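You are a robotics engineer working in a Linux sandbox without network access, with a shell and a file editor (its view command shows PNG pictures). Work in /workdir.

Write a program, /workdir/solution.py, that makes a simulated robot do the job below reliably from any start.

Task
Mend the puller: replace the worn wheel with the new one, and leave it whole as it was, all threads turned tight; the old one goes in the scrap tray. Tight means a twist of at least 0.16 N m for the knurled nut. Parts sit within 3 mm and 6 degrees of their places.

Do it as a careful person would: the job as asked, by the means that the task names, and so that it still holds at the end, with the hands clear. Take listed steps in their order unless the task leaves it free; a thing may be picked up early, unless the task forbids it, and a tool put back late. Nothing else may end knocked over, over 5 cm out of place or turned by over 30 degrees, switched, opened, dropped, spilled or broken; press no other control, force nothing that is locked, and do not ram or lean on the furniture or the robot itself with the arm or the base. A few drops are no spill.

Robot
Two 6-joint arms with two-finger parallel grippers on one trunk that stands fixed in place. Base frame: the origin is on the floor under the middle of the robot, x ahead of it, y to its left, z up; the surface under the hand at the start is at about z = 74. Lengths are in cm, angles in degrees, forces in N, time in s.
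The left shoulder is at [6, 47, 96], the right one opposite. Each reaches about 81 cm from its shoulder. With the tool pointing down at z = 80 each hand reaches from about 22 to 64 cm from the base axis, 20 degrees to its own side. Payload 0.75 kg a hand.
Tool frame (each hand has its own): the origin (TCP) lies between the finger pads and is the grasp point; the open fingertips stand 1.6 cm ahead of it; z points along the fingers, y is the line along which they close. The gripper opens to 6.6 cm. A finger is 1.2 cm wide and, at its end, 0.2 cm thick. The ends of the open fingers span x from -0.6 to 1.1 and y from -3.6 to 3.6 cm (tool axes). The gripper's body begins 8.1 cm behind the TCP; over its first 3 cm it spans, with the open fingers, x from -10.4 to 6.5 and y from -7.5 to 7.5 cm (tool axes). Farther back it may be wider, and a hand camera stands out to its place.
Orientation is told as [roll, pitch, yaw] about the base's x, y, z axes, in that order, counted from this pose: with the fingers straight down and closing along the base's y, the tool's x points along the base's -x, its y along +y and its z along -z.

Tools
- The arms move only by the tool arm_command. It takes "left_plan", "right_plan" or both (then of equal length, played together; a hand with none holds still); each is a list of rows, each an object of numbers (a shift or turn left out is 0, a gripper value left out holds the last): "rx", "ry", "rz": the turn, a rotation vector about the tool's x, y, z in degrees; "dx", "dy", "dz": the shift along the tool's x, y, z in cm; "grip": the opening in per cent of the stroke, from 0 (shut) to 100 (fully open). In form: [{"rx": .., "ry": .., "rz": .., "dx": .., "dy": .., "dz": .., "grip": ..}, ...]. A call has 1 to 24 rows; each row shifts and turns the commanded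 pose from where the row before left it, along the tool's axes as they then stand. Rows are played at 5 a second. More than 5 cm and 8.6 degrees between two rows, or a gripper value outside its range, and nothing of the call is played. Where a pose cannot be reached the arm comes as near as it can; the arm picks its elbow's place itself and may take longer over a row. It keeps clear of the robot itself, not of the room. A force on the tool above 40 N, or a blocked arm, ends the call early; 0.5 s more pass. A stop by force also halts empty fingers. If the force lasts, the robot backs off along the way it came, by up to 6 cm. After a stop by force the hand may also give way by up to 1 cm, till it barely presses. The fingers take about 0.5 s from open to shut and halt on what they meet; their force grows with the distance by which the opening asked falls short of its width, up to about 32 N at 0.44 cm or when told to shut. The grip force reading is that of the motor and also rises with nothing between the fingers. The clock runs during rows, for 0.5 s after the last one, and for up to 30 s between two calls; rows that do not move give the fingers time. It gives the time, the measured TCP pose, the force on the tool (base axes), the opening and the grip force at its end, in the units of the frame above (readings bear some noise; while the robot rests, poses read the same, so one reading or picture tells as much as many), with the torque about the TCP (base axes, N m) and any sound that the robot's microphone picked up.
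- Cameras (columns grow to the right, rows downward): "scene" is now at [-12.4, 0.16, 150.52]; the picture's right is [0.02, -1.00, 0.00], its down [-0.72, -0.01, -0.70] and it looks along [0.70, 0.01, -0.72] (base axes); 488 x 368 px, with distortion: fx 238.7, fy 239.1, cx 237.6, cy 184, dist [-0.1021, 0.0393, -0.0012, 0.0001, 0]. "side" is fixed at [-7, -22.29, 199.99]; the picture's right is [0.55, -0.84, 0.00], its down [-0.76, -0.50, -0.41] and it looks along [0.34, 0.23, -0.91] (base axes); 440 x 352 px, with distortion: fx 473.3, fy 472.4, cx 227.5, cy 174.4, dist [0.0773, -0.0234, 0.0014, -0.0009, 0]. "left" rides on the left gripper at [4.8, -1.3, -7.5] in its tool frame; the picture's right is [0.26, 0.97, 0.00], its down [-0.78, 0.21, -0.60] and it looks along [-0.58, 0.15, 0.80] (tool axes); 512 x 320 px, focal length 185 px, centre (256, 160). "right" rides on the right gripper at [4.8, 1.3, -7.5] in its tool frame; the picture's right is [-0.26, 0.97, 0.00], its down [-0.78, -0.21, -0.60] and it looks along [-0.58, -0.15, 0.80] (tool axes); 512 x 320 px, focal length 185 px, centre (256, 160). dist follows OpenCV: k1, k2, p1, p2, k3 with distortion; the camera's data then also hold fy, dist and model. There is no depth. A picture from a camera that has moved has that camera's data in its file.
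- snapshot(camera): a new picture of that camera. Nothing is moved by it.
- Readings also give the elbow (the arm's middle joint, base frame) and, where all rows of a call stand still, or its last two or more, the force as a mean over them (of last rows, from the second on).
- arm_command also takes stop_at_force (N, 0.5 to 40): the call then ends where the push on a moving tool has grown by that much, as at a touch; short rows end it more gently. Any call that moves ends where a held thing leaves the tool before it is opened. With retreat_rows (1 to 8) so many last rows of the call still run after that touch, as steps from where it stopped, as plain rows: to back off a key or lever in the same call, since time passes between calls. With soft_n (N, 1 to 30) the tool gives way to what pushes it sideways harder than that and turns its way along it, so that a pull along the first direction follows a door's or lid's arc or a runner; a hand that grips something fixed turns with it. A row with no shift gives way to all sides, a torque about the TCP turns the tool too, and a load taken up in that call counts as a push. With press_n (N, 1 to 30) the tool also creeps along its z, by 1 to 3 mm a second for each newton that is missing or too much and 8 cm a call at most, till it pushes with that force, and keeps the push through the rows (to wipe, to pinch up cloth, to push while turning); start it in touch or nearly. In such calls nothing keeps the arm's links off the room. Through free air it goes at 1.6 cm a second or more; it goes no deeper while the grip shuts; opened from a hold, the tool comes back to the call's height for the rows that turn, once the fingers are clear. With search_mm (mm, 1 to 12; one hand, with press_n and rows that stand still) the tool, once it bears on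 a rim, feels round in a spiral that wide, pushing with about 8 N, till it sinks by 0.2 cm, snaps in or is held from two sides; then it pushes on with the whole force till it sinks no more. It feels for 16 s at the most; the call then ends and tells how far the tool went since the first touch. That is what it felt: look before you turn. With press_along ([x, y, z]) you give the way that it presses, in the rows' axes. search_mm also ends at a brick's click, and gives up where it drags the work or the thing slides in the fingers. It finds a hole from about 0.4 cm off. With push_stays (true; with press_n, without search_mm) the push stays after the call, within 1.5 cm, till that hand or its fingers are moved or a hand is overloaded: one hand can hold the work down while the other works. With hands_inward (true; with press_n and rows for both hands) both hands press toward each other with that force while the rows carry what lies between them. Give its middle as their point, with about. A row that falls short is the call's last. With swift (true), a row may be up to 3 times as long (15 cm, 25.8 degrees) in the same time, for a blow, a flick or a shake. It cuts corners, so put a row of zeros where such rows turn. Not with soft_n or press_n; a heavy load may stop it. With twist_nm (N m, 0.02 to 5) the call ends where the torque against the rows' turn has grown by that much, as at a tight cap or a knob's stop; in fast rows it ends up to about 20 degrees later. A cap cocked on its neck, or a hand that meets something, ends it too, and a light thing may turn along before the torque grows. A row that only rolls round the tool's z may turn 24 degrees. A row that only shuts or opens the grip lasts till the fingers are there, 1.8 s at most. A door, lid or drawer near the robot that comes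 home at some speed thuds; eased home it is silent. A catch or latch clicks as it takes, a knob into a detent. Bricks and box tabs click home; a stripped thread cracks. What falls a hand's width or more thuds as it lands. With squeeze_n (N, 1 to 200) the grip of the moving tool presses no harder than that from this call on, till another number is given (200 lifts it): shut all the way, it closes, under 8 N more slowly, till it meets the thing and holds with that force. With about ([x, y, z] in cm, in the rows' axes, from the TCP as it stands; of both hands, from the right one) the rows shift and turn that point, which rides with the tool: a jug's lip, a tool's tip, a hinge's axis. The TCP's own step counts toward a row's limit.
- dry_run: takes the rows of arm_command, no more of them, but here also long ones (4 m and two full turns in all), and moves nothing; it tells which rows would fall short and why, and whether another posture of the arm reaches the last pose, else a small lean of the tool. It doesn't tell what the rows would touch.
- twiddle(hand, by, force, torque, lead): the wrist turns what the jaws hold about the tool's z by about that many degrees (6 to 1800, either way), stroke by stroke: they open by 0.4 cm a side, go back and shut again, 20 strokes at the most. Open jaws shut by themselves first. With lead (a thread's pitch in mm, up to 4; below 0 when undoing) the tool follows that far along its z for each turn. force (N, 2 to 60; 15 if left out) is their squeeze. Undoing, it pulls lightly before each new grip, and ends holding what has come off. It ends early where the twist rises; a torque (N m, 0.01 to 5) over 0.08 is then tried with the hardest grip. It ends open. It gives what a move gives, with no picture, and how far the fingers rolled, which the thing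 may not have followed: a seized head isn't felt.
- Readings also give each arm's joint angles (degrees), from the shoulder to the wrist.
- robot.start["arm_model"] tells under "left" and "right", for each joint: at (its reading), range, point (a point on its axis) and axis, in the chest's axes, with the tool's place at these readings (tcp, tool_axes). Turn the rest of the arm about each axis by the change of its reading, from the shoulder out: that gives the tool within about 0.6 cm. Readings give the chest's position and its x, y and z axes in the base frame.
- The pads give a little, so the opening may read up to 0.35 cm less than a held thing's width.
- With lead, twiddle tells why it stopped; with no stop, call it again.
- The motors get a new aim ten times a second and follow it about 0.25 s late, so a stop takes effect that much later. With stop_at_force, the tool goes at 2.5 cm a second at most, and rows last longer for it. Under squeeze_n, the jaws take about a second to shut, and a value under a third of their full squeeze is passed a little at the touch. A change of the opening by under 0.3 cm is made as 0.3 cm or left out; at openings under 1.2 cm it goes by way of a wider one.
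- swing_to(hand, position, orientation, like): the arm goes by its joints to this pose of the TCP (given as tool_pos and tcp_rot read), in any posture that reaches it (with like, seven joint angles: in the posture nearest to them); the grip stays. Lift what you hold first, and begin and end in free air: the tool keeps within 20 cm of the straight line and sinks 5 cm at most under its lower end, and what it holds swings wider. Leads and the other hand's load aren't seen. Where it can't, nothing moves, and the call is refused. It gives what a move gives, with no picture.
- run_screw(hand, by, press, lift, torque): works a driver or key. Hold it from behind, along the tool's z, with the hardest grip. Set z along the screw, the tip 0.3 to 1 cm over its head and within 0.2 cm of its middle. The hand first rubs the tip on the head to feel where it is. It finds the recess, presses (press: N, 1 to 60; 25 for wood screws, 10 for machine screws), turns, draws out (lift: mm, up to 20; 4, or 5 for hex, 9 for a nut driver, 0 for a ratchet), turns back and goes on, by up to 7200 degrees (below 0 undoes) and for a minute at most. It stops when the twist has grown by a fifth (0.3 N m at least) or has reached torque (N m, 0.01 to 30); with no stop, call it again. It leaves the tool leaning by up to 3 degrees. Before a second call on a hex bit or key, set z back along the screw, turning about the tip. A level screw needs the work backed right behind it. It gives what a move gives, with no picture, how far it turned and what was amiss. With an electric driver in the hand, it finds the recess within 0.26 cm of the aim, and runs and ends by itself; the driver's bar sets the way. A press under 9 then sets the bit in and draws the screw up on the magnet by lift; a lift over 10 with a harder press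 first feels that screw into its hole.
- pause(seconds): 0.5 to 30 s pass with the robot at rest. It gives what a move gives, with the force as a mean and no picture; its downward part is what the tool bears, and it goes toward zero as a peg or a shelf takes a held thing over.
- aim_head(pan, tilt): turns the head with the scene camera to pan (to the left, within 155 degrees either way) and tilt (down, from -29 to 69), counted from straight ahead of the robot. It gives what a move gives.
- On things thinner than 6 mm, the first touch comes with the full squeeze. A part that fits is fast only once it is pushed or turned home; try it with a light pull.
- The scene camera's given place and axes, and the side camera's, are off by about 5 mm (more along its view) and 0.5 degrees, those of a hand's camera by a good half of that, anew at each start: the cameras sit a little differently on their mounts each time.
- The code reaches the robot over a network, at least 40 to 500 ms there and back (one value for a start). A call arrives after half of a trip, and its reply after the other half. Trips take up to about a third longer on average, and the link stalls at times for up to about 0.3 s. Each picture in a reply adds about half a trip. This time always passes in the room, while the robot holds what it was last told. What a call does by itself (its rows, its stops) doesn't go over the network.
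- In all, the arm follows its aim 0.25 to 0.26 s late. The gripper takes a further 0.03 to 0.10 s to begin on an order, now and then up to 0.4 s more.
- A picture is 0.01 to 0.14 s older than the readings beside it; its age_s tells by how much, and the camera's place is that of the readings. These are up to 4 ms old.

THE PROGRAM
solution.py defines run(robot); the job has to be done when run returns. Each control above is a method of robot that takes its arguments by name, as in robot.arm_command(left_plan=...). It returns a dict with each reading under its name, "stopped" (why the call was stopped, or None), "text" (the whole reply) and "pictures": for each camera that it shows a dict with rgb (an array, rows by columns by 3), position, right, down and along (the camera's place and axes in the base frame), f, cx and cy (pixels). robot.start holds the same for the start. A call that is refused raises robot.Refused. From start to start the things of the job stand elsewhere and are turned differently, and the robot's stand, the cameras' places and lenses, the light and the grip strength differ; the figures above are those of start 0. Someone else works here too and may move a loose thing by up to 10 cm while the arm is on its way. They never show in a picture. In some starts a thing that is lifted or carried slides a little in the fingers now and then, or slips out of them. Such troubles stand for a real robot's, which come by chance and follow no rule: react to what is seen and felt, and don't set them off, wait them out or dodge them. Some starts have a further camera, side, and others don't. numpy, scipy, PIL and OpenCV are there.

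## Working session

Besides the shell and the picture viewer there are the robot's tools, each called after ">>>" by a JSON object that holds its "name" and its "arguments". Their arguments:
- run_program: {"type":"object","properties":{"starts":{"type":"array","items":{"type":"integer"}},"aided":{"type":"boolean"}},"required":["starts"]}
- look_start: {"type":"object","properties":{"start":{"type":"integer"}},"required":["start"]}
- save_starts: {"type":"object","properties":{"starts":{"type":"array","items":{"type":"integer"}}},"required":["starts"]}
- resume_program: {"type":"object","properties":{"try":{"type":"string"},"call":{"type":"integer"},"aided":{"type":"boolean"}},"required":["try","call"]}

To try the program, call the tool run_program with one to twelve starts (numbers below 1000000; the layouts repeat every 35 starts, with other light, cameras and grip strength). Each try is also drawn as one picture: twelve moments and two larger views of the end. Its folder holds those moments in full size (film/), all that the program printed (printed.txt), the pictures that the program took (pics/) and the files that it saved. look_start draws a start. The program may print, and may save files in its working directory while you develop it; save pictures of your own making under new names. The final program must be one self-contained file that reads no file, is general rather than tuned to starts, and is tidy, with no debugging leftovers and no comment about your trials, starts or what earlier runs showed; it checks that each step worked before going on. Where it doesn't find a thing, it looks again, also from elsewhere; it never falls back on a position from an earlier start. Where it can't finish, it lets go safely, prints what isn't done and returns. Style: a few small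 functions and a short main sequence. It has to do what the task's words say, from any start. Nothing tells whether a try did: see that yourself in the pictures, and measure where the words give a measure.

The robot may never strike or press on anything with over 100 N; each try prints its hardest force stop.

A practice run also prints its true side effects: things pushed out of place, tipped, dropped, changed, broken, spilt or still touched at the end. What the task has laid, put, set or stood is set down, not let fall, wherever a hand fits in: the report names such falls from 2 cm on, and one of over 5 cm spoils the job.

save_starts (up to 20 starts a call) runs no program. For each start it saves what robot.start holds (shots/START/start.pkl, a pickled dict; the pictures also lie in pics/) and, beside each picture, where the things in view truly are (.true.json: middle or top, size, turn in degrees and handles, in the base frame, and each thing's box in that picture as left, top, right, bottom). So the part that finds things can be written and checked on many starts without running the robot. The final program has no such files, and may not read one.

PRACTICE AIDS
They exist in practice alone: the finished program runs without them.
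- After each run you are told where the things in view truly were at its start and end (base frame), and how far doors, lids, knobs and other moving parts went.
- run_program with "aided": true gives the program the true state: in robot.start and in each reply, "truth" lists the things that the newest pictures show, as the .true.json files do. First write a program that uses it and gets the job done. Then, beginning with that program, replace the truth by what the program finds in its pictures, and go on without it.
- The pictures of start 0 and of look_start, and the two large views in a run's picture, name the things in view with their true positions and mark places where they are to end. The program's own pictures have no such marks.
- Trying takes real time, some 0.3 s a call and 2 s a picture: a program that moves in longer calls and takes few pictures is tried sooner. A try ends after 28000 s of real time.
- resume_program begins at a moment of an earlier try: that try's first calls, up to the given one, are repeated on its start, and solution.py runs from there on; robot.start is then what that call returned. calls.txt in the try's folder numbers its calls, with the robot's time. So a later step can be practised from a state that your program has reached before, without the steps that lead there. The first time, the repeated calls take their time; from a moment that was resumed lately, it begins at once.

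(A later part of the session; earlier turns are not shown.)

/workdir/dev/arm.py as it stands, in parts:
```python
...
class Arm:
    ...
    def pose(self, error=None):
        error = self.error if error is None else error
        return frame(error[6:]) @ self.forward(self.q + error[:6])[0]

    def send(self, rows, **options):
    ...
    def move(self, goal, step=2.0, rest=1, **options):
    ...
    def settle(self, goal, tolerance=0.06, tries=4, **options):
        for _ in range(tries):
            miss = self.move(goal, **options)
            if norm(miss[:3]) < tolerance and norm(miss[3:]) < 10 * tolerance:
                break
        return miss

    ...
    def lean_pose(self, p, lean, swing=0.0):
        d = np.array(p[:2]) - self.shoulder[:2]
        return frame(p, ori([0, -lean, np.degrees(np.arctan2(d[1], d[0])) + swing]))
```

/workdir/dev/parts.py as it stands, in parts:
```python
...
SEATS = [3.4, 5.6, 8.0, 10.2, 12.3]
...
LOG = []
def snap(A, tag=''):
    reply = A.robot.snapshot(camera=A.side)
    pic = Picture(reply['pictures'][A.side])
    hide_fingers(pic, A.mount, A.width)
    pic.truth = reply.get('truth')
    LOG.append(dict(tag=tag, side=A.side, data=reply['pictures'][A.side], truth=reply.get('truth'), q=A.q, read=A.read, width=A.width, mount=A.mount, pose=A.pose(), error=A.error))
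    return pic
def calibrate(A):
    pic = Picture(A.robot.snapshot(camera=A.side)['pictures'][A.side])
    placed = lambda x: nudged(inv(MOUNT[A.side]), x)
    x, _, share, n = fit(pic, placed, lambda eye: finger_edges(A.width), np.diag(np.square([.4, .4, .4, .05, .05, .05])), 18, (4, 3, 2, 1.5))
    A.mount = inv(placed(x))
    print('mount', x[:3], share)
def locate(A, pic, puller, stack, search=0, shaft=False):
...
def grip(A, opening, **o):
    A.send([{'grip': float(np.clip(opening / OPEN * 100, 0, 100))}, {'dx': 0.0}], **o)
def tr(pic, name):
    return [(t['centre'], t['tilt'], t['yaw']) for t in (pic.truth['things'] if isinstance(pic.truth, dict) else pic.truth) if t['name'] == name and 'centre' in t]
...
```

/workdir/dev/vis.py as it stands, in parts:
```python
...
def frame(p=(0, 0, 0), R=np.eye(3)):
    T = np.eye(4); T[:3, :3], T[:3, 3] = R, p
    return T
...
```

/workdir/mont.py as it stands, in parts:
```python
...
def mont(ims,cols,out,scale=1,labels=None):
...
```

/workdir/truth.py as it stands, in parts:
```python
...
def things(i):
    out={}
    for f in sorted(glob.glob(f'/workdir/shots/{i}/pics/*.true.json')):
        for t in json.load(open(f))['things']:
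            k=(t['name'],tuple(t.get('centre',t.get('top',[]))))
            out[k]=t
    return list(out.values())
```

```bash
cd /workdir; ls runs/009_start0 runs/009_start0/pics; cut -c1-260 runs/009_start0/printed.txt | head -80; cat mont.py truth.py dev/cam.py
```

```text
runs/009_start0:
calls.txt
film
film.png
log.pkl
pics
printed.txt
solution.py

runs/009_start0/pics:
000_left.json
000_left.png
000_right.json
000_right.png
000_scene.json
000_scene.png
000_side.json
000_side.png
004_left.json
004_left.png
005_left.json
005_left.png
007_left.json
007_left.png
010_left.json
010_left.png
012_left.json
012_left.png
015_left.json
015_left.png
018_left.json
018_left.png
028_left.json
028_left.png
033_left.json
033_left.png
042_left.json
042_left.png
047_left.json
047_left.png
057_left.json
057_left.png
062_left.json
062_left.png
072_left.json
072_left.png
078_left.json
078_left.png
084_left.json
084_left.png
089_left.json
089_left.png
096_left.json
096_left.png
101_left.json
101_left.png
109_left.json
109_left.png
114_left.json
114_left.png
123_left.json
123_left.png
126_left.json
126_left.png
135_left.json
135_left.png
138_left.json
138_left.png
147_left.json
147_left.png
150_left.json
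150_left.png
159_left.json
159_left.png
162_left.json
162_left.png
171_left.json
171_left.png
mount [ 0.41 -0.32 -0.51] 0.9032258064516129
  locate 0.85 322 [ 0.13 -0.23 -0.08  0.1   0.4   4.43] [-0.12  0.11 -0.   -0.05  0.21  4.32  0.07 -0.36  0.02]
  locate 0.78 349 [-0.04  0.09  0.24  0.31  0.3  -0.04] [ 0.07  0.08 -0.34 -0.05  1.01  4.49  0.19 -0.22  0.14]
  locate 0.80 315 [ 0.   -0.05 -0.18 -0.47  0.17  0.16] [-0.07  0.21 -0.11  0.3   0.31  4.55  0.13 -0.17  0.21]
  locate 0.81 315 [-0.06 -0.08 -0.09  0.39 -0.63 -0.29] [ 0.2   0.07  0.18 -0.45  0.04  4.64  0.1  -0.28  0.17]
  locate 0.84 275 [-0.03  0.11 -0.09 -0.18  0.1  -0.08] [ 0.03  0.52 -0.39 -0.27  0.08  4.39 -0.1  -0.1   0.22]
  locate 0.73 180 [-0.05 -0.02 -0.   -0.06 -0.04 -0.02] [ 0.07  0.56 -0.37 -0.26 -0.05  4.41 -0.13 -0.08  0.26]
0 [ 0.03 -0.03 14.76] [-0.04 -0.09 14.8 ] [-0.06 -0.08 14.81] 3.63 [-0.19, -0.17, -0.03] [([38.5, 0.5, 87.4], 0, 90.0)]
  locate 0.73 181 [ 0.01  0.02  0.04 -0.06 -0.04  0.03] [ 0.05  0.53 -0.36 -0.26 -0.1   4.43 -0.14 -0.06  0.28]
1 [ 0.06 -0.01 14.63] [-0.08 -0.11 14.69] [-0.09 -0.09 14.95] 3.65 [-0.22, 0.0, -0.03] [([38.5, 0.5, 87.5], 0, -90.0)]
  locate 0.76 188 [-0.01  0.01 -0.   -0.02  0.01 -0.01] [ 0.05  0.53 -0.35 -0.24 -0.12  4.41 -0.15 -0.04  0.29]
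2 [ 0.06 -0.01 14.59] [-0.1  -0.1  14.68] [-0.11 -0.08 14.76] 3.63 [0.33, 0.1, -0.08] [([38.5, 0.5, 87.6], 0, 90.0)]
  locate 0.74 189 [-0.02 -0.01 -0.03  0.01  0.04 -0.02] [ 0.06  0.55 -0.34 -0.21 -0.12  4.4  -0.15 -0.04  0.28]
3 [-0.05 -0.09 14.82] [-0.02 -0.04 14.91] [-0.06 -0.05 15.08] 3.63 [0.06, -0.1, -0.06] [([38.5, 0.5, 87.7], 0, -90.0)]
  locate 0.76 192 [ 0.02 -0.01  0.   -0.01 -0.04  0.  ] [ 0.06  0.54 -0.35 -0.24 -0.14  4.41 -0.15 -0.05  0.27]
4 [-0.01 -0.08 14.88] [ 0.01 -0.06 14.96] [-0.02 -0.04 14.98] 3.63 [-0.01, -0.08, -0.08] [([38.5, 0.5, 87.8], 0, 90.0)]
  locate 0.74 188 [ 0.    0.01  0.03 -0.01 -0.03 -0.  ] [ 0.06  0.52 -0.35 -0.25 -0.14  4.4  -0.15 -0.04  0.28]
5 [ 0.04 -0.04 14.94] [-0.06 -0.09 15.02] [-0.07 -0.07 15.03] 3.63 [-0.27, -0.2, -0.04] [([38.5, 0.5, 87.9], 0, -90.0)]
  locate 0.76 190 [ 0.    0.01 -0.04  0.03  0.05 -0.02] [ 0.06  0.55 -0.34 -0.23 -0.13  4.38 -0.14 -0.04  0.27]
6 [-0.01 -0.06 14.93] [-0.03 -0.05 15.02] [-0.02 -0.04 15.36] 3.63 [0.04, -0.09, -0.06] [([38.5, 0.5, 88.0], 0, 92.0)]
REACH ['left hand out of reach, approached as far as the arm can: row 19 (row 19: joint 6 at its end (1 is at the shoulder); short by 0.1 cm and 5.0 degrees)']
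REACH ['left hand out of reach, approached as far as the arm can: row 1 (row 1: joint 6 at its end (1 is at the shoulder); short by 0.1 cm and 5.0 degrees)']
  locate 0.78 198 [-0.05  0.05  0.03 -0.06  0.02  0.07] [ 0.06  0.51 -0.42 -0.19 -0.05  4.45 -0.18  0.02  0.23]
REACH ['left hand out of reach, approached as far as the arm can: row 1 (row 1: joint 6 at its end (1 is at the shoulder); short by 0.1 cm and 5.0 degrees)']
REACH ['left hand out of reach, approached as far as the arm can: row 1 (row 1: joint 6 at its end (1 is at the shoulder); short by 0.1 cm and 5.0 degrees)']
REACH ['left hand out of reach, approached as far as the arm can: row 1 (row 1: joint 6 at its end (1 is at the shoulder); short by 0.3 cm and 5.0 degrees)']
REACH ['left hand out of reach, approached as far as the arm can: row 1 (row 1: joint 6 at its end (1 is at the shoulder); short by 0.3 cm and 5.0 degrees)']
REACH ['left hand out of reach, approached as far as the arm can: row 1 (row 1: joint 6 at its end (1 is at the shoulder); short by 0.1 cm and 20.0 degrees)']
7 [-0.01 -0.02 15.72] [-0.01 -0.01 15.72] [-0.07  0.07 15.96] 3.63 [0.36, -0.16, -0.11] [([38.5, 0.5, 88.0], 0, 91.0)]
REACH ['left hand out of reach, approached as far as the arm can: row 1 (row 1: joint 6 at its end (1 is at the shoulder); short by 0.5 cm and 5.0 degrees)']
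  locate 0.70 179 [-0.    0.01 -0.02 -0.08 -0.03 -0.07] [ 0.03  0.49 -0.47 -0.17 -0.06  4.36 -0.21  0.04  0.16]
REACH ['left hand out of reach, approached as far as the arm can: row 1 (row 1: joint 6 at its end (1 is at the shoulder); short by 0.2 cm and 5.0 degrees)']
REACH ['left hand out of reach, approached as far as the arm can: row 1 (row 1: joint 6 at its end (1 is at the shoulder); short by 0.4 cm and 5.0 degrees)']
REACH ['left hand out of reach, approached as far as the arm can: row 1 (row 1: joint 6 at its end (1 is at the shoulder); short by 0.4 cm and 5.0 degrees)']
REACH ['left hand out of reach, approached as far as the arm can: row 1 (row 1: joint 6 at its end (1 is at the shoulder); short by 0.3 cm and 5.0 degrees)']
REACH ['left hand out of reach, approached as far as the arm can: row 1 (row 1: joint 6 at its end (1 is at the shoulder); short by 0.1 cm and 20.0 degrees)']
8 [ 0.91  0.78 17.91] [ 1.    0.85 17.91] [ 0.9   0.99 18.3 ] 0.0 [0.0, -0.06, -0.15] [([38.5, 0.5, 88.0], 0, 91.0)]
REACH ['left hand out of reach, approached as far as the arm can: row 1 (row 1: joint 6 at its end (1 is at the shoulder); short by 0.4 cm and 5.0 degrees)']
  locate 0.68 177 [-0.05 -0.03 -0.04  0.   -0.01 -0.02] [ 0.06  0.49 -0.44 -0.17 -0.08  4.36 -0.23  0.03  0.12]
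REACH ['left hand out of reach, approached as far as the arm can: row 1 (row 1: joint 6 at its end (1 is at the shoulder); short by 0.3 cm and 5.0 degrees)']
REACH ['left hand out of reach, approached as far as the arm can: row 1 (row 1: joint 6 at its end (1 is at the shoulder); short by 0.4 cm and 5.0 degrees)']
REACH ['left hand out of reach, approached as far as the arm can: row 1 (row 1: joint 6 at its end (1 is at the shoulder); short by 0.4 cm and 5.0 degrees)']
REACH ['left hand out of reach, approached as far as the arm can: row 1 (row 1: joint 6 at its end (1 is at the shoulder); short by 0.4 cm and 5.0 degrees)']
REACH ['left hand out of reach, approached as far as the arm can: row 1 (row 1: joint 6 at its end (1 is at the shoulder); short by 0.1 cm and 20.0 degrees)']
9 [ 1.24  1.48 18.04] [ 1.27  1.49 18.07] [ 1.15  1.68 18.51] 0.0 [0.01, -0.06, -0.14] [([38.5, 0.5, 88.0], 0, 91.0)]
REACH ['left hand out of reach, approached as far as the arm can: row 1 (row 1: joint 6 at its end (1 is at the shoulder); short by 0.4 cm and 5.0 degrees)']
  locate 0.70 186 [ 0.07  0.04  0.01 -0.05 -0.03  0.08] [-0.01  0.48 -0.47 -0.16 -0.11  4.38 -0.23  0.05  0.11]
REACH ['left hand out of reach, approached as far as the arm can: row 1 (row 1: joint 6 at its end (1 is at the shoulder); short by 0.4 cm and 5.0 degrees)']
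REACH ['left hand out of reach, approached as far as the arm can: row 1 (row 1: joint 6 at its end (1 is at the shoulder); short by 0.3 cm and 5.0 degrees)']
REACH ['left hand out of reach, approached as far as the arm can: row 1 (row 1: joint 6 at its end (1 is at the shoulder); short by 0.3 cm and 5.0 degrees)']
REACH ['left hand out of reach, approached as far as the arm can: row 1 (row 1: joint 6 at its end (1 is at the shoulder); short by 0.3 cm and 5.0 degrees)']
REACH ['left hand out of reach, approached as far as the arm can: row 1 (row 1: joint 6 at its end (1 is at the shoulder); short by 0.1 cm and 20.0 degrees)']
10 [ 1.59  2.11 18.4 ] [ 1.64  2.17 18.43] [ 1.46  2.39 18.78] 0.0 [0.06, -0.04, -0.18] [([38.5, 0.5, 88.0], 0, 91.0)]
REACH ['left hand out of reach, approached as far as the arm can: row 1 (row 1: joint 6 at its end (1 is at the shoulder); short by 0.4 cm and 5.0 degrees)']
  locate 0.73 188 [-0.05 -0.05  0.03 -0.02  0.02 -0.01] [ 0.04  0.46 -0.45 -0.14 -0.12  4.42 -0.24  0.02  0.13]
REACH ['left hand out of reach, approached as far as the arm can: row 1 (row 1: joint 6 at its end (1 is at the shoulder); short by 0.5 cm and 5.0 degrees)']
REACH ['left hand out of reach, approached as far as the arm can: row 1 (row 1: joint 6 at its end (1 is at the shoulder); short by 0.3 cm and 5.0 degrees)']
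REACH ['left hand out of reach, approached as far as the arm can: row 1 (row 1: joint 6 at its end (1 is at the shoulder); short by 0.3 cm and 5.0 degrees)']
REACH ['left hand out of reach, approached as far as the arm can: row 1 (row 1: joint 6 at its end (1 is at the shoulder); short by 0.6 cm and 5.0 degrees)']
REACH ['left hand out of reach, approached as far as the arm can: row 1 (row 1: joint 6 at its end (1 is at the shoulder); short by 0.1 cm and 20.0 degrees)']
11 [ 1.72  2.82 19.22] [ 1.78  2.86 19.25] [ 1.68  3.01 19.29] 0.0 [-0.1, -0.09, -0.14] [([38.5, 0.5, 88.0], 0, 91.0)]
import sys,cv2,numpy as np
def mont(ims,cols,out,scale=1,labels=None):
    ims=[cv2.resize(i,None,fx=scale,fy=scale,interpolation=cv2.INTER_CUBIC if scale>1 else cv2.INTER_AREA) for i in ims]
    h=max(i.shape[0] for i in ims);w=max(i.shape[1] for i in ims)
    rows=(len(ims)+cols-1)//cols
    M=np.zeros((rows*h,cols*w,3),np.uint8)
    for k,i in enumerate(ims):
        y,x=k//cols*h,k%cols*w
        M[y:y+i.shape[0],x:x+i.shape[1]]=i
        if labels: 
            cv2.putText(M,str(labels[k]),(x+3,y+14),0,0.5,(0,0,0),3)
            cv2.putText(M,str(labels[k]),(x+3,y+14),0,0.5,(0,255,255),1)
    cv2.imwrite(out,M)
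def crop(f,x0,y0,x1,y1,s,grid=10):
    im=cv2.imread(f) if isinstance(f,str) else f
    c=cv2.resize(im[y0:y1,x0:x1],None,fx=s,fy=s,interpolation=cv2.INTER_CUBIC)
    if grid:
        for x in range((x0+grid-1)//grid*grid,x1,grid):
            X=int((x-x0+.5)*s); cv2.line(c,(X,0),(X,6),(0,255,0),1)
            if x%(2*grid)==0: cv2.putText(c,str(x),(X-12,18),0,0.4,(0,255,0),1)
        for y in range((y0+grid-1)//grid*grid,y1,grid):
            Y=int((y-y0+.5)*s); cv2.line(c,(0,Y),(6,Y),(0,255,0),1)
            if y%(2*grid)==0: cv2.putText(c,str(y),(8,Y+4),0,0.4,(0,255,0),1)
    return c
import json,glob
def things(i):
    out={}
    for f in sorted(glob.glob(f'/workdir/shots/{i}/pics/*.true.json')):
        for t in json.load(open(f))['things']:
            k=(t['name'],tuple(t.get('centre',t.get('top',[]))))
            out[k]=t
    return list(out.values())
import numpy as np, cv2, json, pickle
from scipy.spatial.transform import Rotation as Rot
def loadpic(f):
    d=json.load(open(f.replace('.png','.json'))); d['rgb']=cv2.imread(f)[:,:,::-1].copy(); return d
def camR(c): return np.array([c['right'],c['down'],c['along']],float).T
def proj(c,P,R=None,t=None):
    R=camR(c) if R is None else R; t=np.array(c['position']) if t is None else t
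    q=(np.atleast_2d(P)-t)@R
    x,y=q[:,0]/q[:,2],q[:,1]/q[:,2]
    if 'dist' in c:
        k1,k2,p1,p2,k3=c['dist']; r2=x*x+y*y; k=1+k1*r2+k2*r2**2+k3*r2**3
        x,y=x*k+2*p1*x*y+p2*(r2+2*x*x), y*k+p1*(r2+2*y*y)+2*p2*x*y
    return np.c_[c['cx']+c['f']*x,c['cy']+c.get('fy',c['f'])*y]
```

View /workdir/start0/pics/000_scene.png

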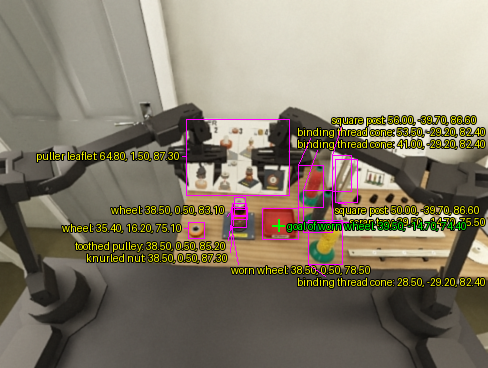

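View /workdir/runs/009_start0/film.png

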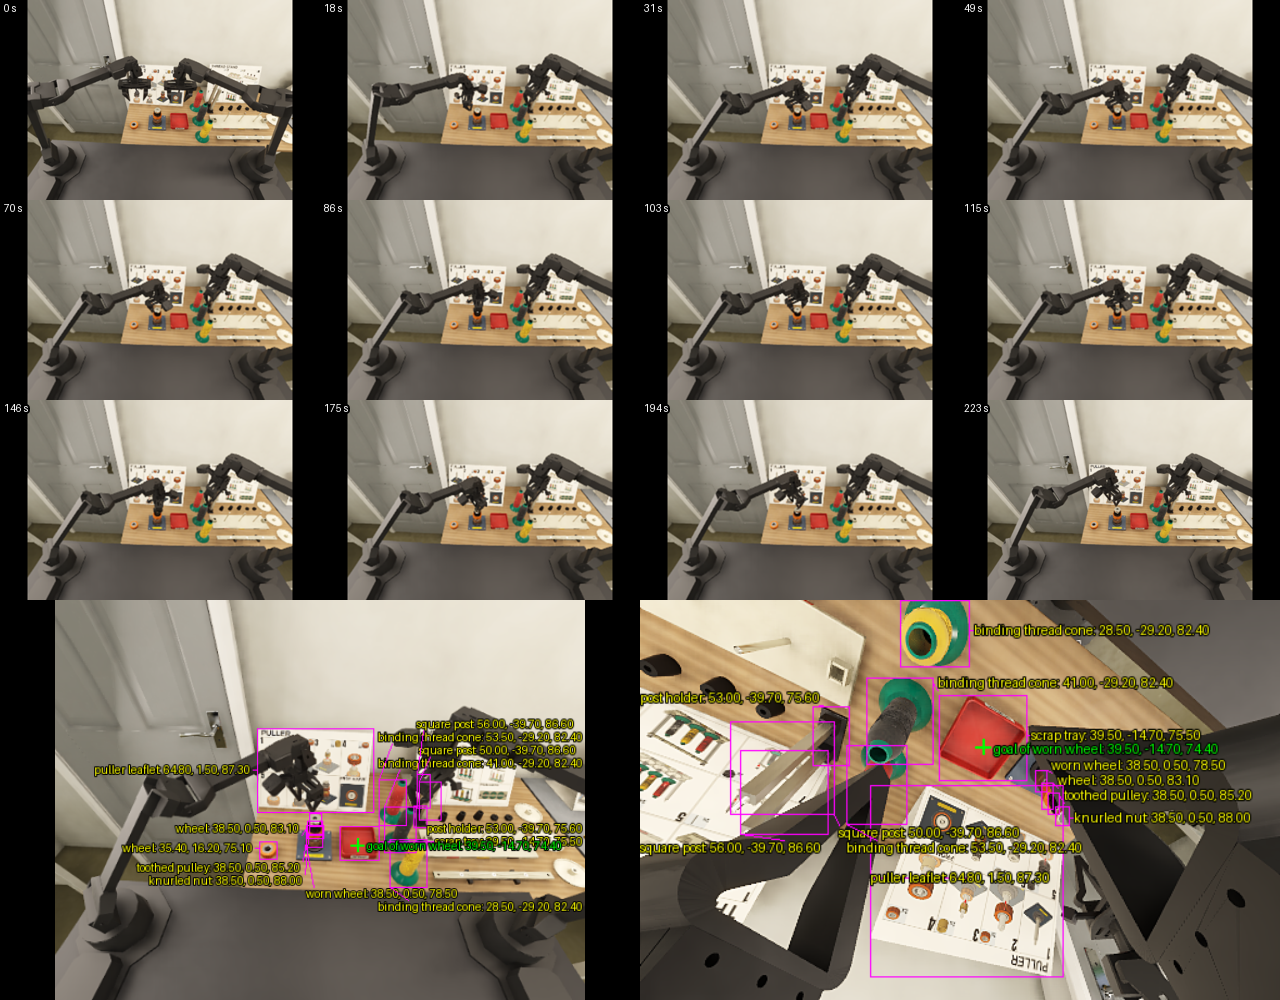

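```bash
cd /workdir; python3 -c "
from mont import *
ims=[cv2.imread(f'runs/009_start0/pics/{k}_left.png') for k in ('007','010','015','018','028','109')]
mont(ims,2,'v/a.png',1.5)
import pickle
s=pickle.load(open('shots/0/start.pkl','rb'));print(s.keys());print(s['arm_model']['left'])
import truth
for t in truth.things(0): print(t)
"
```

```text
dict_keys(['stopped', 'text', 'clock', 'left_tool_pos', 'left_tcp_rot', 'left_ft_force', 'left_torque', 'left_width', 'left_finger_force', 'left_joint angles', 'left_elbow', 'right_tool_pos', 'right_tcp_rot', 'right_ft_force', 'right_torque', 'right_width', 'right_finger_force', 'right_joint angles', 'right_elbow', 'chest position', 'chest axes', 'head pan, tilt', 'pictures', 'arm_model'])
{'at': [52.38, 18.65, 0.0, 69.78, 0.04, 92.58, 52.15], 'range': [[-175.0, 175.0], [-104.0, 70.0], [0.0, 0.0], [2.0, 178.0], [-175.0, 175.0], [-105.0, 126.0], [-175.0, 175.0]], 'point': [[6.0, 47.0, -4.8], [6.0, 47.0, 0.0], [6.0, 47.0, 0.0], [15.3, 34.93, 26.52], [27.5, 19.1, 27.07], [33.6, 11.18, 27.35], [33.49, 11.32, 16.87]], 'axis': [[0.0, 0.0, -1.0], [0.7921, 0.6104, 0.0], [0.0, 0.0, 0.0], [0.7921, 0.6104, 0.0], [-0.6101, 0.7918, -0.0275], [0.7921, 0.6103, -0.0006], [0.0112, -0.0135, 0.9998]], 'slides': [False, False, False, False, False, False, False], 'tcp': [33.39, 11.45, 7.37], 'tool_axes': [[-0.9999, 0.0033, 0.0105], [0.0035, 0.9999, 0.0135], [-0.0104, 0.0135, -0.9999]]}
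{'name': 'wheel', 'centre': [35.4, 16.2, 75.1], 'size': [5.6, 5.6, 2.2], 'yaw': 81.0, 'tilt': 0, 'foot_top_z': [74.0, 76.2], 'box': [186, 162, 206, 183]}
{'name': 'wheel', 'centre': [38.5, 0.5, 83.1], 'size': [5.6, 5.6, 2.2], 'yaw': -90.0, 'tilt': 0, 'foot_top_z': [82.0, 84.2], 'box': [238, 174, 259, 191]}
{'name': 'toothed pulley', 'centre': [38.5, 0.5, 85.2], 'size': [4.5, 4.5, 2.1], 'yaw': -90.0, 'tilt': 0, 'foot_top_z': [84.2, 86.3], 'box': [240, 171, 258, 187]}
{'name': 'knurled nut', 'centre': [38.5, 0.5, 87.3], 'size': [3.8, 3.8, 2.0], 'yaw': -90.0, 'tilt': 0, 'foot_top_z': [86.3, 88.3], 'box': [242, 165, 256, 181]}
{'name': 'worn wheel', 'centre': [38.5, 0.5, 78.5], 'size': [5.6, 5.6, 2.2], 'yaw': -90.0, 'tilt': 0, 'foot_top_z': [77.4, 79.6], 'box': [238, 185, 258, 198]}
{'name': 'scrap tray', 'top': [39.5, -14.7, 74.4], 'size': [11.4, 11.4], 'yaw': -90.0}
{'name': 'binding thread cone', 'centre': [28.5, -29.2, 82.4], 'size': [9.4, 9.4, 16.8], 'yaw': -40.0, 'tilt': 0, 'foot_top_z': [74.0, 90.8], 'box': [304, 259, 334, 298]}
{'name': 'scrap tray', 'centre': [39.5, -14.7, 75.5], 'size': [12.0, 12.0, 3.0], 'yaw': -90.0, 'tilt': 0, 'foot_top_z': [74.0, 77.0], 'box': [267, 195, 315, 245]}
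{'name': 'binding thread cone', 'centre': [41.0, -29.2, 82.4], 'size': [9.4, 9.4, 16.8], 'yaw': 10.0, 'tilt': 0, 'foot_top_z': [74.0, 90.8], 'box': [344, 216, 367, 254]}
{'name': 'binding thread cone', 'centre': [53.5, -29.2, 82.4], 'size': [9.4, 9.4, 16.8], 'yaw': -90.0, 'tilt': 0, 'foot_top_z': [74.0, 90.8], 'box': [348, 177, 389, 221]}
{'name': 'square post', 'centre': [50.0, -39.7, 86.6], 'size': [1.6, 1.6, 23.7], 'yaw': -90.0, 'tilt': 0, 'foot_top_z': [74.8, 98.5], 'box': [393, 203, 431, 236]}
{'name': 'puller leaflet', 'centre': [64.8, 1.5, 87.3], 'size': [42.0, 19.3, 26.5], 'yaw': -92.0, 'tilt': 0, 'foot_top_z': [74.0, 100.5], 'box': [217, 20, 388, 184]}
{'name': 'square post', 'centre': [56.0, -39.7, 86.6], 'size': [1.6, 1.6, 23.7], 'yaw': -90.0, 'tilt': 0, 'foot_top_z': [74.8, 98.5], 'box': [403, 183, 441, 218]}
```

View /workdir/v/a.png

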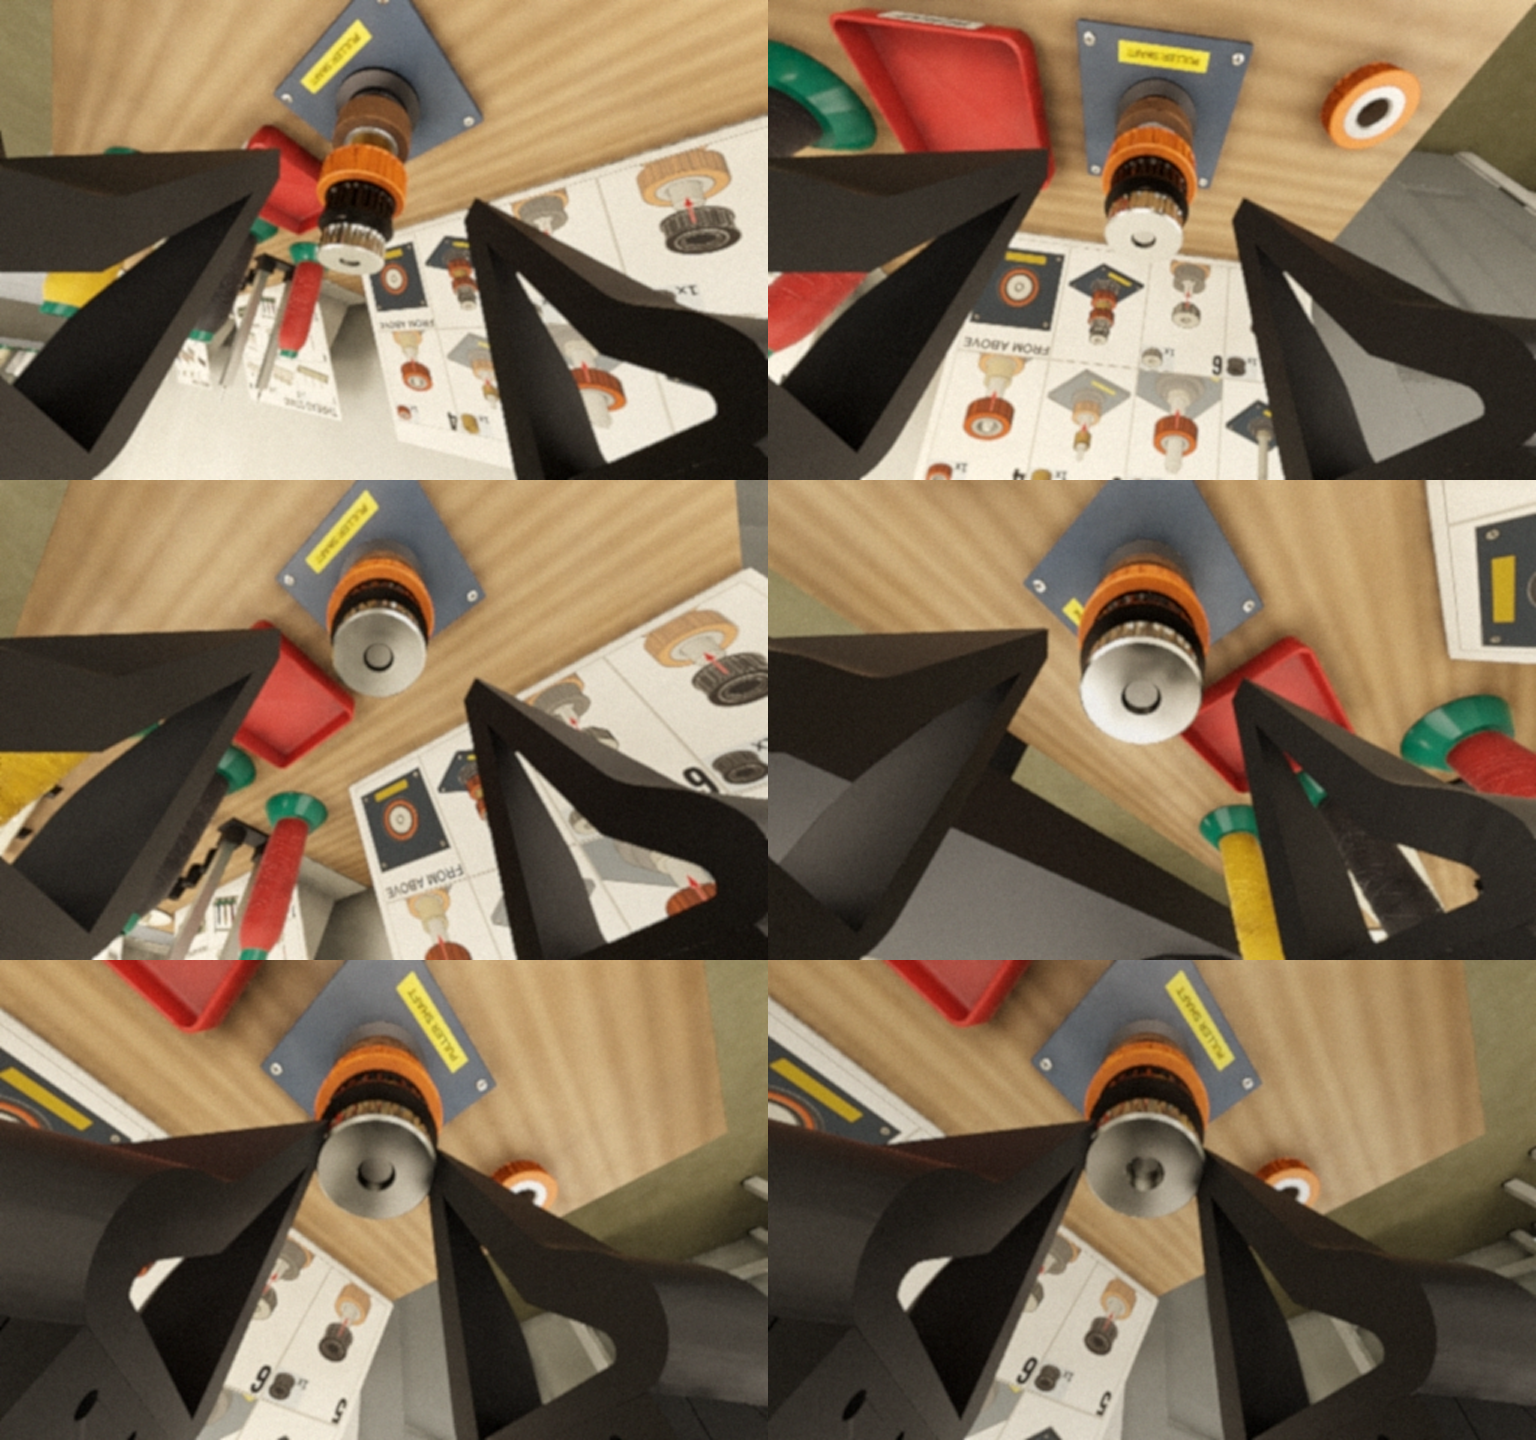

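```bash
cd /workdir; cat > dev/e8.py <<'EOF'
np.set_printoptions(precision=2,suppress=True,linewidth=160)
def roll(A,by,lead=0,**o):
    n=int(np.ceil(abs(by)/23))
    return A.send([{'rz':by/n,'dz':lead*by/360/n}]*n+[{'dx':0.}],**o)
def park(A,spot,z,sw,name):
    G=A.pose(); p=G[:3,3].copy(); p[2]=max(p[2],93); A.move(frame(p,G[:3,:3])); snap(A,'held '+name)
    A.move(A.lean_pose((*spot,93),0,sw))
    A.move(A.lean_pose((*spot,74+z+2),0,sw)); snap(A,'over '+name)
    A.move(A.lean_pose((*spot,74+z-.4),0,sw),step=.5); print('down',name,A.pose()[2,3]-74-z,A.force)
    grip(A,6.6); A.move(A.lean_pose((*spot,74+z+4),0,sw)); pic=snap(A,'parked '+name)
    print([(t['name'],t['centre'],t['tilt']) for t in pic.truth if t['name'] in('wheel','worn wheel','knurled nut','toothed pulley') or 'sleeve' in t['name']])
    A.move(A.lean_pose((*spot,94),0,sw))
def run(robot):
    B=Arm(robot,'right'); B.move(B.lean_pose([30,-30,108],0))
    A=Arm(robot,'left')
    P=frame((38.5,.5,74));c=P[:3,3]
    stack=['worn','sleeve','wheel','pulley','nut']
    A.move(A.lean_pose(c+(-3,4,24),5)); calibrate(A)
    locate(A,snap(A),P,stack,30)
    for off,lean,sw in (((-4,6,16),25,0),((-4,0,18),10,50),((0,4,19),10,-40),((0,0,18),0,0)):
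        A.move(A.lean_pose(c+off,lean,sw)); locate(A,snap(A),P,stack,12)
    z=14.5
    A.move(A.lean_pose(c+(0,0,18),0,-140))
    A.move(A.lean_pose(c+(0,0,z),0,-140)); locate(A,snap(A),P,stack[:4])
    for k in range(14):
        A.settle(A.lean_pose(c+(0,0,z),0,-140),.1,2)
        grip(A,0); p0=A.pose()[:3,3]-c
        roll(A,-276,.2); p1=A.pose()[:3,3]-c; tq=A.reply['left_torque']
        G=A.pose(); A.move(frame((0,0,1.3))@G); p2=A.pose()[:3,3]-c
        print(k,p0,p1,p2,A.width,tq,A.force,tr(snap(A,'lift'),'knurled nut'))
        if p2[2]-p1[2]>.8: break
        A.move(G)
        grip(A,5); roll(A,276); z+=.2*276/360
    A.move(frame((0,0,3))@A.pose()); roll(A,140)
    park(A,(27,-3),2.2,0,'nut')
    for name,spot,sw in (('pulley',(26.5,7),40),('wheel',(44,13),-60),('sleeve',(46,19),0)):
        stack.pop()
        A.move(A.lean_pose(c+(-3,4,19),10,0)); locate(A,snap(A,'stack'),P,stack,8,True)
        A.move(A.lean_pose(c+(0,0,17),0,0)); locate(A,snap(A,'stack'),P,stack,0,True)
        z=SEATS[len(stack)-1]+2.2
        A.move(A.lean_pose(c+(0,0,z+2),0,0)); locate(A,snap(A,'stack'),P,stack,0,True)
        print('at',A.settle(A.lean_pose(c+(0,0,z),0,0),.1,2))
        grip(A,0); print(name,A.width,A.pose()[:3,3]-c); snap(A,'gripped '+name)
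        print('up',A.move(A.lean_pose(c+(0,0,19),0,0),step=1),A.force)
        park(A,spot,2.2,sw,name)
    stack.pop()
    A.move(A.lean_pose(c+(-5,6,17),25,0)); locate(A,snap(A,'stack'),P,stack,8,True)
    A.move(A.lean_pose(c+(0,0,17),0,0)); locate(A,snap(A,'stack'),P,stack,0,True)
    A.move(A.lean_pose(c+(0,0,9),0,0)); locate(A,snap(A,'stack'),P,stack,0,True)
    print('at',A.settle(A.lean_pose(c+(0,0,6.0),0,0),.1,2),A.force); snap(A,'low')
    pickle.dump(LOG,open('log.pkl','wb'))
EOF
cat dev/vis.py dev/arm.py dev/parts.py dev/e8.py > solution.py; python3 -c "
import pickle;L=pickle.load(open('runs/009_start0/log.pkl','rb'));print(type(L[3]['truth']));print(str(L[3]['truth'])[:600])"
```

```text
<class 'list'>
[{'name': 'wheel', 'centre': [35.4, 16.2, 75.1], 'size': [5.6, 5.6, 2.2], 'yaw': 81.0, 'tilt': 0, 'foot_top_z': [74.0, 76.2]}, {'name': 'wheel', 'centre': [38.5, 0.5, 83.1], 'size': [5.6, 5.6, 2.2], 'yaw': -90.0, 'tilt': 0, 'foot_top_z': [82.0, 84.2]}, {'name': 'toothed pulley', 'centre': [38.5, 0.5, 85.2], 'size': [4.5, 4.5, 2.1], 'yaw': -90.0, 'tilt': 0, 'foot_top_z': [84.2, 86.3]}, {'name': 'knurled nut', 'centre': [38.5, 0.5, 87.3], 'size': [3.8, 3.8, 2.0], 'yaw': -90.0, 'tilt': 0, 'foot_top_z': [86.3, 88.3]}, {'name': 'worn wheel', 'centre': [38.5, 0.5, 78.5], 'size': [5.6, 5.6, 2.2], 'ya
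```

>>> {"name": "run_program", "arguments": {"starts": [0], "aided": true}}

```text
start 0: the program ran to its end; ended at 235 s after 151 calls; force stops 7, the hardest at 48 N; side effects: none; picture: runs/010_start0/film.png
truly, at the start (base frame, cm): wheel middle [35.4, 16.2, 75.1], turned 81.0 degrees; wheel middle [38.5, 0.5, 83.1], turned -90.0 degrees; toothed pulley middle [38.5, 0.5, 85.2], turned -90.0 degrees; knurled nut middle [38.5, 0.5, 87.3], turned -90.0 degrees; worn wheel middle [38.5, 0.5, 78.5], turned -90.0 degrees; scrap tray top [39.5, -14.7, 74.4], turned -90.0 degrees; binding thread cone middle [28.5, -29.2, 82.4], turned -40.0 degrees; scrap tray middle [39.5, -14.7, 75.5], turned -90.0 degrees; binding thread cone middle [41.0, -29.2, 82.4], turned 10.0 degrees; binding thread cone middle [53.5, -29.2, 82.4], turned -90.0 degrees; square post middle [50.0, -39.7, 86.6], turned -90.0 degrees; puller leaflet middle [64.8, 1.5, 87.3], turned -92.0 degrees; square post middle [56.0, -39.7, 86.6], turned -90.0 degrees
truly, at the end (base frame, cm): wheel middle [35.4, 16.2, 75.1], turned 81.0 degrees; wheel middle [38.5, 0.5, 83.1], turned -152.0 degrees; toothed pulley middle [38.6, 0.5, 85.2], turned -149.0 degrees; knurled nut middle [38.5, 0.5, 88.1], turned 95.0 degrees; worn wheel middle [38.5, 0.5, 78.5], turned -97.0 degrees; scrap tray top [39.5, -14.7, 74.4], turned -90.0 degrees; scrap tray middle [39.5, -14.7, 75.5], turned -90.0 degrees; puller leaflet middle [64.8, 1.5, 87.3], turned -92.0 degrees; binding thread cone middle [28.5, -29.2, 82.4], turned -40.0 degrees; binding thread cone middle [41.0, -29.2, 82.4], turned 10.0 degrees; square post middle [50.0, -39.7, 86.6], turned -90.0 degrees; binding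 thread cone middle [53.5, -29.2, 82.4], turned -90.0 degrees; square post middle [56.0, -39.7, 86.6], turned -90.0 degrees; post holder middle [53.0, -39.7, 75.6], turned 0.0 degrees; thread guide bar middle [27.0, -58.2, 75.8], turned -90.0 degrees; bar rest middle [27.0, -58.2, 74.7], turned -90.0 degrees
truly, parts that move: door lever turns from 0 (shut) to 40 (open) degrees: -0 at the start, -0 to -0 on the way, -0 at the end
.42 -4.69 -3.31 -0.45] [-11.7  19.4 -17.2]
STOPPED stopped in row 3 (left hand): the force on the tool passed its limit at 40 N (the readings are from after the stop); the commanded pose is now the measured one
down wheel -0.628701650653821 [-3.7  4.6  1.8]
[('wheel', [35.4, 16.2, 75.1], 0), ('spacer sleeve', [38.5, 0.5, 80.8], 0), ('wheel', [38.5, 0.5, 83.1], 0), ('toothed pulley', [38.5, 0.5, 85.2], 0), ('knurled nut', [38.5, 0.5, 88.1], 0), ('worn wheel', [38.5, 0.5, 78.5], 0)]
  locate 0.42 188 [0. 0. 0. 0. 0. 0.] [ 0.2   1.44 -1.28 -0.33  0.14  4.74 -0.13  0.18  0.65]
  locate 0.47 199 [0. 0. 0. 0. 0. 0.] [ 0.2   1.44 -1.28 -0.33  0.14  4.74 -0.13  0.18  0.65]
  locate 0.34 134 [0. 0. 0. 0. 0. 0.] [ 0.2   1.44 -1.28 -0.33  0.14  4.74 -0.13  0.18  0.65]
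at [-0.01 -0.08  0.09 -0.26  0.2  -0.12]
sleeve 5.04 [-0.01  0.05  7.7 ]
STOPPED stopped in row 8 (left hand): the force on the tool passed its limit at 48 N (the readings are from after the stop); the commanded pose is now the measured one
up [ 0.37 -0.5  10.1  -2.09 -1.21  0.05] [ 4.  -5.  -1.8]
STOPPED stopped in row 4 (left hand): the force on the tool passed its limit at 48 N (the readings are from after the stop); the commanded pose is now the measured one
STOPPED stopped in row 3 (left hand): the force on the tool passed its limit at 47 N (the readings are from after the stop); the commanded pose is now the measured one
STOPPED stopped in row 3 (left hand): the force on the tool passed its limit at 44 N (the readings are from after the stop); the commanded pose is now the measured one
STOPPED stopped in row 10 (left hand): the force on the tool passed its limit at 40 N (the readings are from after the stop); the commanded pose is now the measured one
down sleeve 6.451495758638063 [-1.6  3.3 -6.1]
[('wheel', [35.4, 16.2, 75.1], 0), ('wheel', [38.5, 0.5, 83.1], 0), ('toothed pulley', [38.6, 0.5, 85.2], 0), ('knurled nut', [38.5, 0.5, 88.1], 0), ('worn wheel', [38.5, 0.5, 78.5], 0)]
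  locate 0.61 254 [-0.07  0.24 -0.01  0.15  0.18  0.11] [ 0.2   1.12 -0.84 -0.31  0.24  4.85 -0.05  0.21  0.64]
  locate 0.43 168 [0. 0. 0. 0. 0. 0.] [ 0.2   1.12 -0.84 -0.31  0.24  4.85 -0.05  0.21  0.64]
  locate 0.36 132 [0. 0. 0. 0. 0. 0.] [ 0.2   1.12 -0.84 -0.31  0.24  4.85 -0.05  0.21  0.64]
STOPPED stopped in row 2 (left hand): the force on the tool passed its limit at 44 N (the readings are from after the stop); the commanded pose is now the measured one
at [-0.33  0.32 -1.85  0.99  0.99 -0.03] [-2.6  3.7  1. ]
```

```bash
cd /workdir; cut -c1-220 runs/010_start0/printed.txt | head -24; python3 -c "
import pickle,cv2;from mont import *
L=pickle.load(open('runs/010_start0/log.pkl','rb'))
ims=[l['data']['rgb'][:,:,::-1][20:220,150:350] for l in L[5:14]]
mont(ims,5,'v/a.png',1.5,[l['tag'] for l in L[5:14]])"
```

```text
mount [ 0.41 -0.32 -0.52] 0.9193548387096774
  locate 0.87 329 [ 0.14 -0.24 -0.11  0.16  0.46  4.35] [-0.12  0.13  0.01 -0.04  0.25  4.24  0.09 -0.39  0.02]
  locate 0.76 341 [-0.04  0.07  0.28  0.26  0.22 -0.03] [-0.01  0.07 -0.31 -0.05  0.97  4.34  0.14 -0.29  0.16]
  locate 0.82 320 [-0.01  0.02 -0.18 -0.47  0.13  0.22] [-0.13  0.17 -0.01  0.27  0.24  4.48  0.08 -0.18  0.22]
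  locate 0.84 325 [-0.04 -0.11 -0.07  0.39 -0.63 -0.39] [ 0.21  0.11  0.15 -0.48  0.02  4.54  0.1  -0.26  0.21]
  locate 0.85 276 [ 0.01  0.15 -0.15 -0.03 -0.02  0.16] [ 0.09  0.6  -0.43 -0.48  0.07  4.58 -0.07 -0.07  0.24]
  locate 0.71 166 [-0.13 -0.05  0.05 -0.21 -0.04 -0.19] [ 0.15  0.61 -0.21 -0.39 -0.35  4.44 -0.15 -0.01  0.41]
0 [ 0.04 -0.07 14.04] [-0.07 -0.11 14.15] [-0.05  0.05 14.92] 3.64 [0.12, -0.06, -0.04] [ -6.6   7.3 -19.1] [([38.5, 0.5, 87.5], 0, -177.0)]
1 [ 0.11 -0.09 14.91] [-0.05 -0.19 14.97] [-0.07 -0.05 15.42] 3.64 [0.14, 0.03, -0.02] [ -2.    2.7 -17.5] [([38.5, 0.5, 87.6], 0, 93.0)]
2 [-0.06 -0.07 14.71] [-0.03 -0.02 14.81] [-0.03  0.12 15.17] 3.64 [-0.13, -0.16, -0.03] [  3.3  -4.6 -16.8] [([38.5, 0.5, 87.7], 0, 3.0)]
3 [-0.07 -0.06 14.79] [-0.02 -0.07 14.91] [-0.05  0.01 15.4 ] 3.64 [-0.14, -0.29, -0.06] [ -4.5   6.2 -19.5] [([38.5, 0.5, 87.9], 0, -87.0)]
4 [-0.18 -0.04 14.89] [-0.01  0.05 14.96] [-0.02  0.19 15.54] 3.64 [0.17, 0.07, -0.03] [ -5.3   6.3 -18.8] [([38.5, 0.5, 88.0], 0, -177.0)]
5 [-0.05 -0.06 15.03] [-0.07 -0.09 15.17] [-0.03  0.04 16.14] 3.64 [0.1, 0.07, -0.03] [ -5.3   8.9 -18.2] [([38.5, 0.5, 88.1], 0, 93.0)]
STOPPED stopped in row 3 (left hand): the held thing left the tool; the commanded pose is now the measured one
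down nut -0.5921468108714949 [-0.5  0.7  1.5]
[('wheel', [35.4, 16.2, 75.1], 0), ('spacer sleeve', [38.5, 0.5, 80.8], 0), ('wheel', [38.5, 0.5, 83.1], 0), ('toothed pulley', [38.5, 0.5, 85.2], 0), ('knurled nut', [38.5, 0.5, 88.1], 0), ('worn wheel', [38.5, 0.5, 78.
  locate 0.65 286 [ 0.1  -0.05  0.02  0.03  0.16  0.48] [ 0.17  1.   -0.79 -0.36 -0.04  4.94 -0.12  0.08  0.47]
  locate 0.67 244 [ 0.01 -0.02 -0.03 -0.04 -0.03 -0.11] [ 0.19  1.03 -0.79 -0.36 -0.12  4.85 -0.11  0.09  0.47]
  locate 0.67 242 [ 0.03  0.01  0.04 -0.06 -0.06 -0.05] [ 0.19  1.   -0.78 -0.37 -0.17  4.8  -0.1   0.11  0.48]
at [ 0.13 -0.14  0.33 -0.37 -0.71 -0.23]
pulley 4.37 [-0.08  0.13 12.08]
STOPPED stopped in row 8 (left hand): the held thing left the tool; the commanded pose is now the measured one
up [ 0.22  0.03  1.38 -1.31 -0.68 -0.1 ] [-0.3  0.5 -2.3]
down pulley -0.5798648541080214 [-3.8  4.4  3.9]
```

View /workdir/v/a.png

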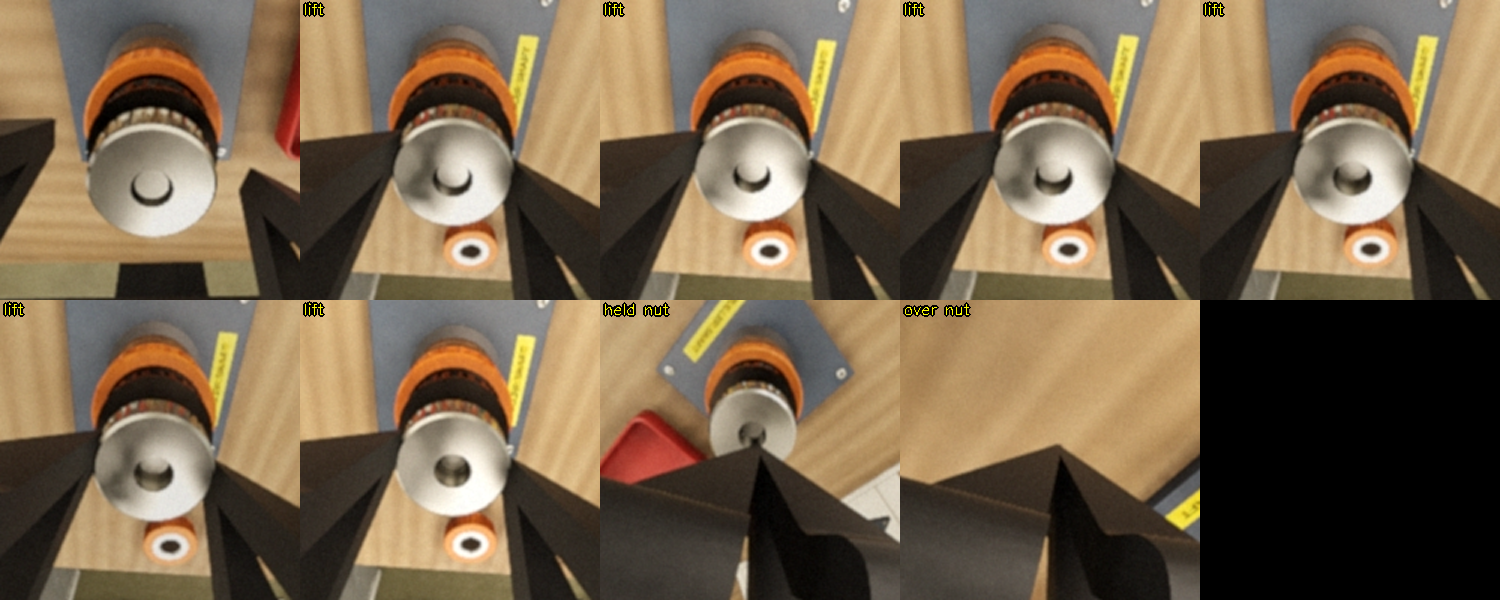

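```bash
cd /workdir; sed -i 's/if p2\[2\]-p1\[2\]>.8: break/if p2[2]-p1[2]>.8 and A.force[2]>-12: break/; s/z+=.2\*276\/360/z+=.175*270\/360/; s/roll(A,-276,.2)/roll(A,-276,.175)/; s/range(14)/range(18)/' dev/e8.py; cat dev/vis.py dev/arm.py dev/parts.py dev/e8.py > solution.py
```

```text
(no output)
```

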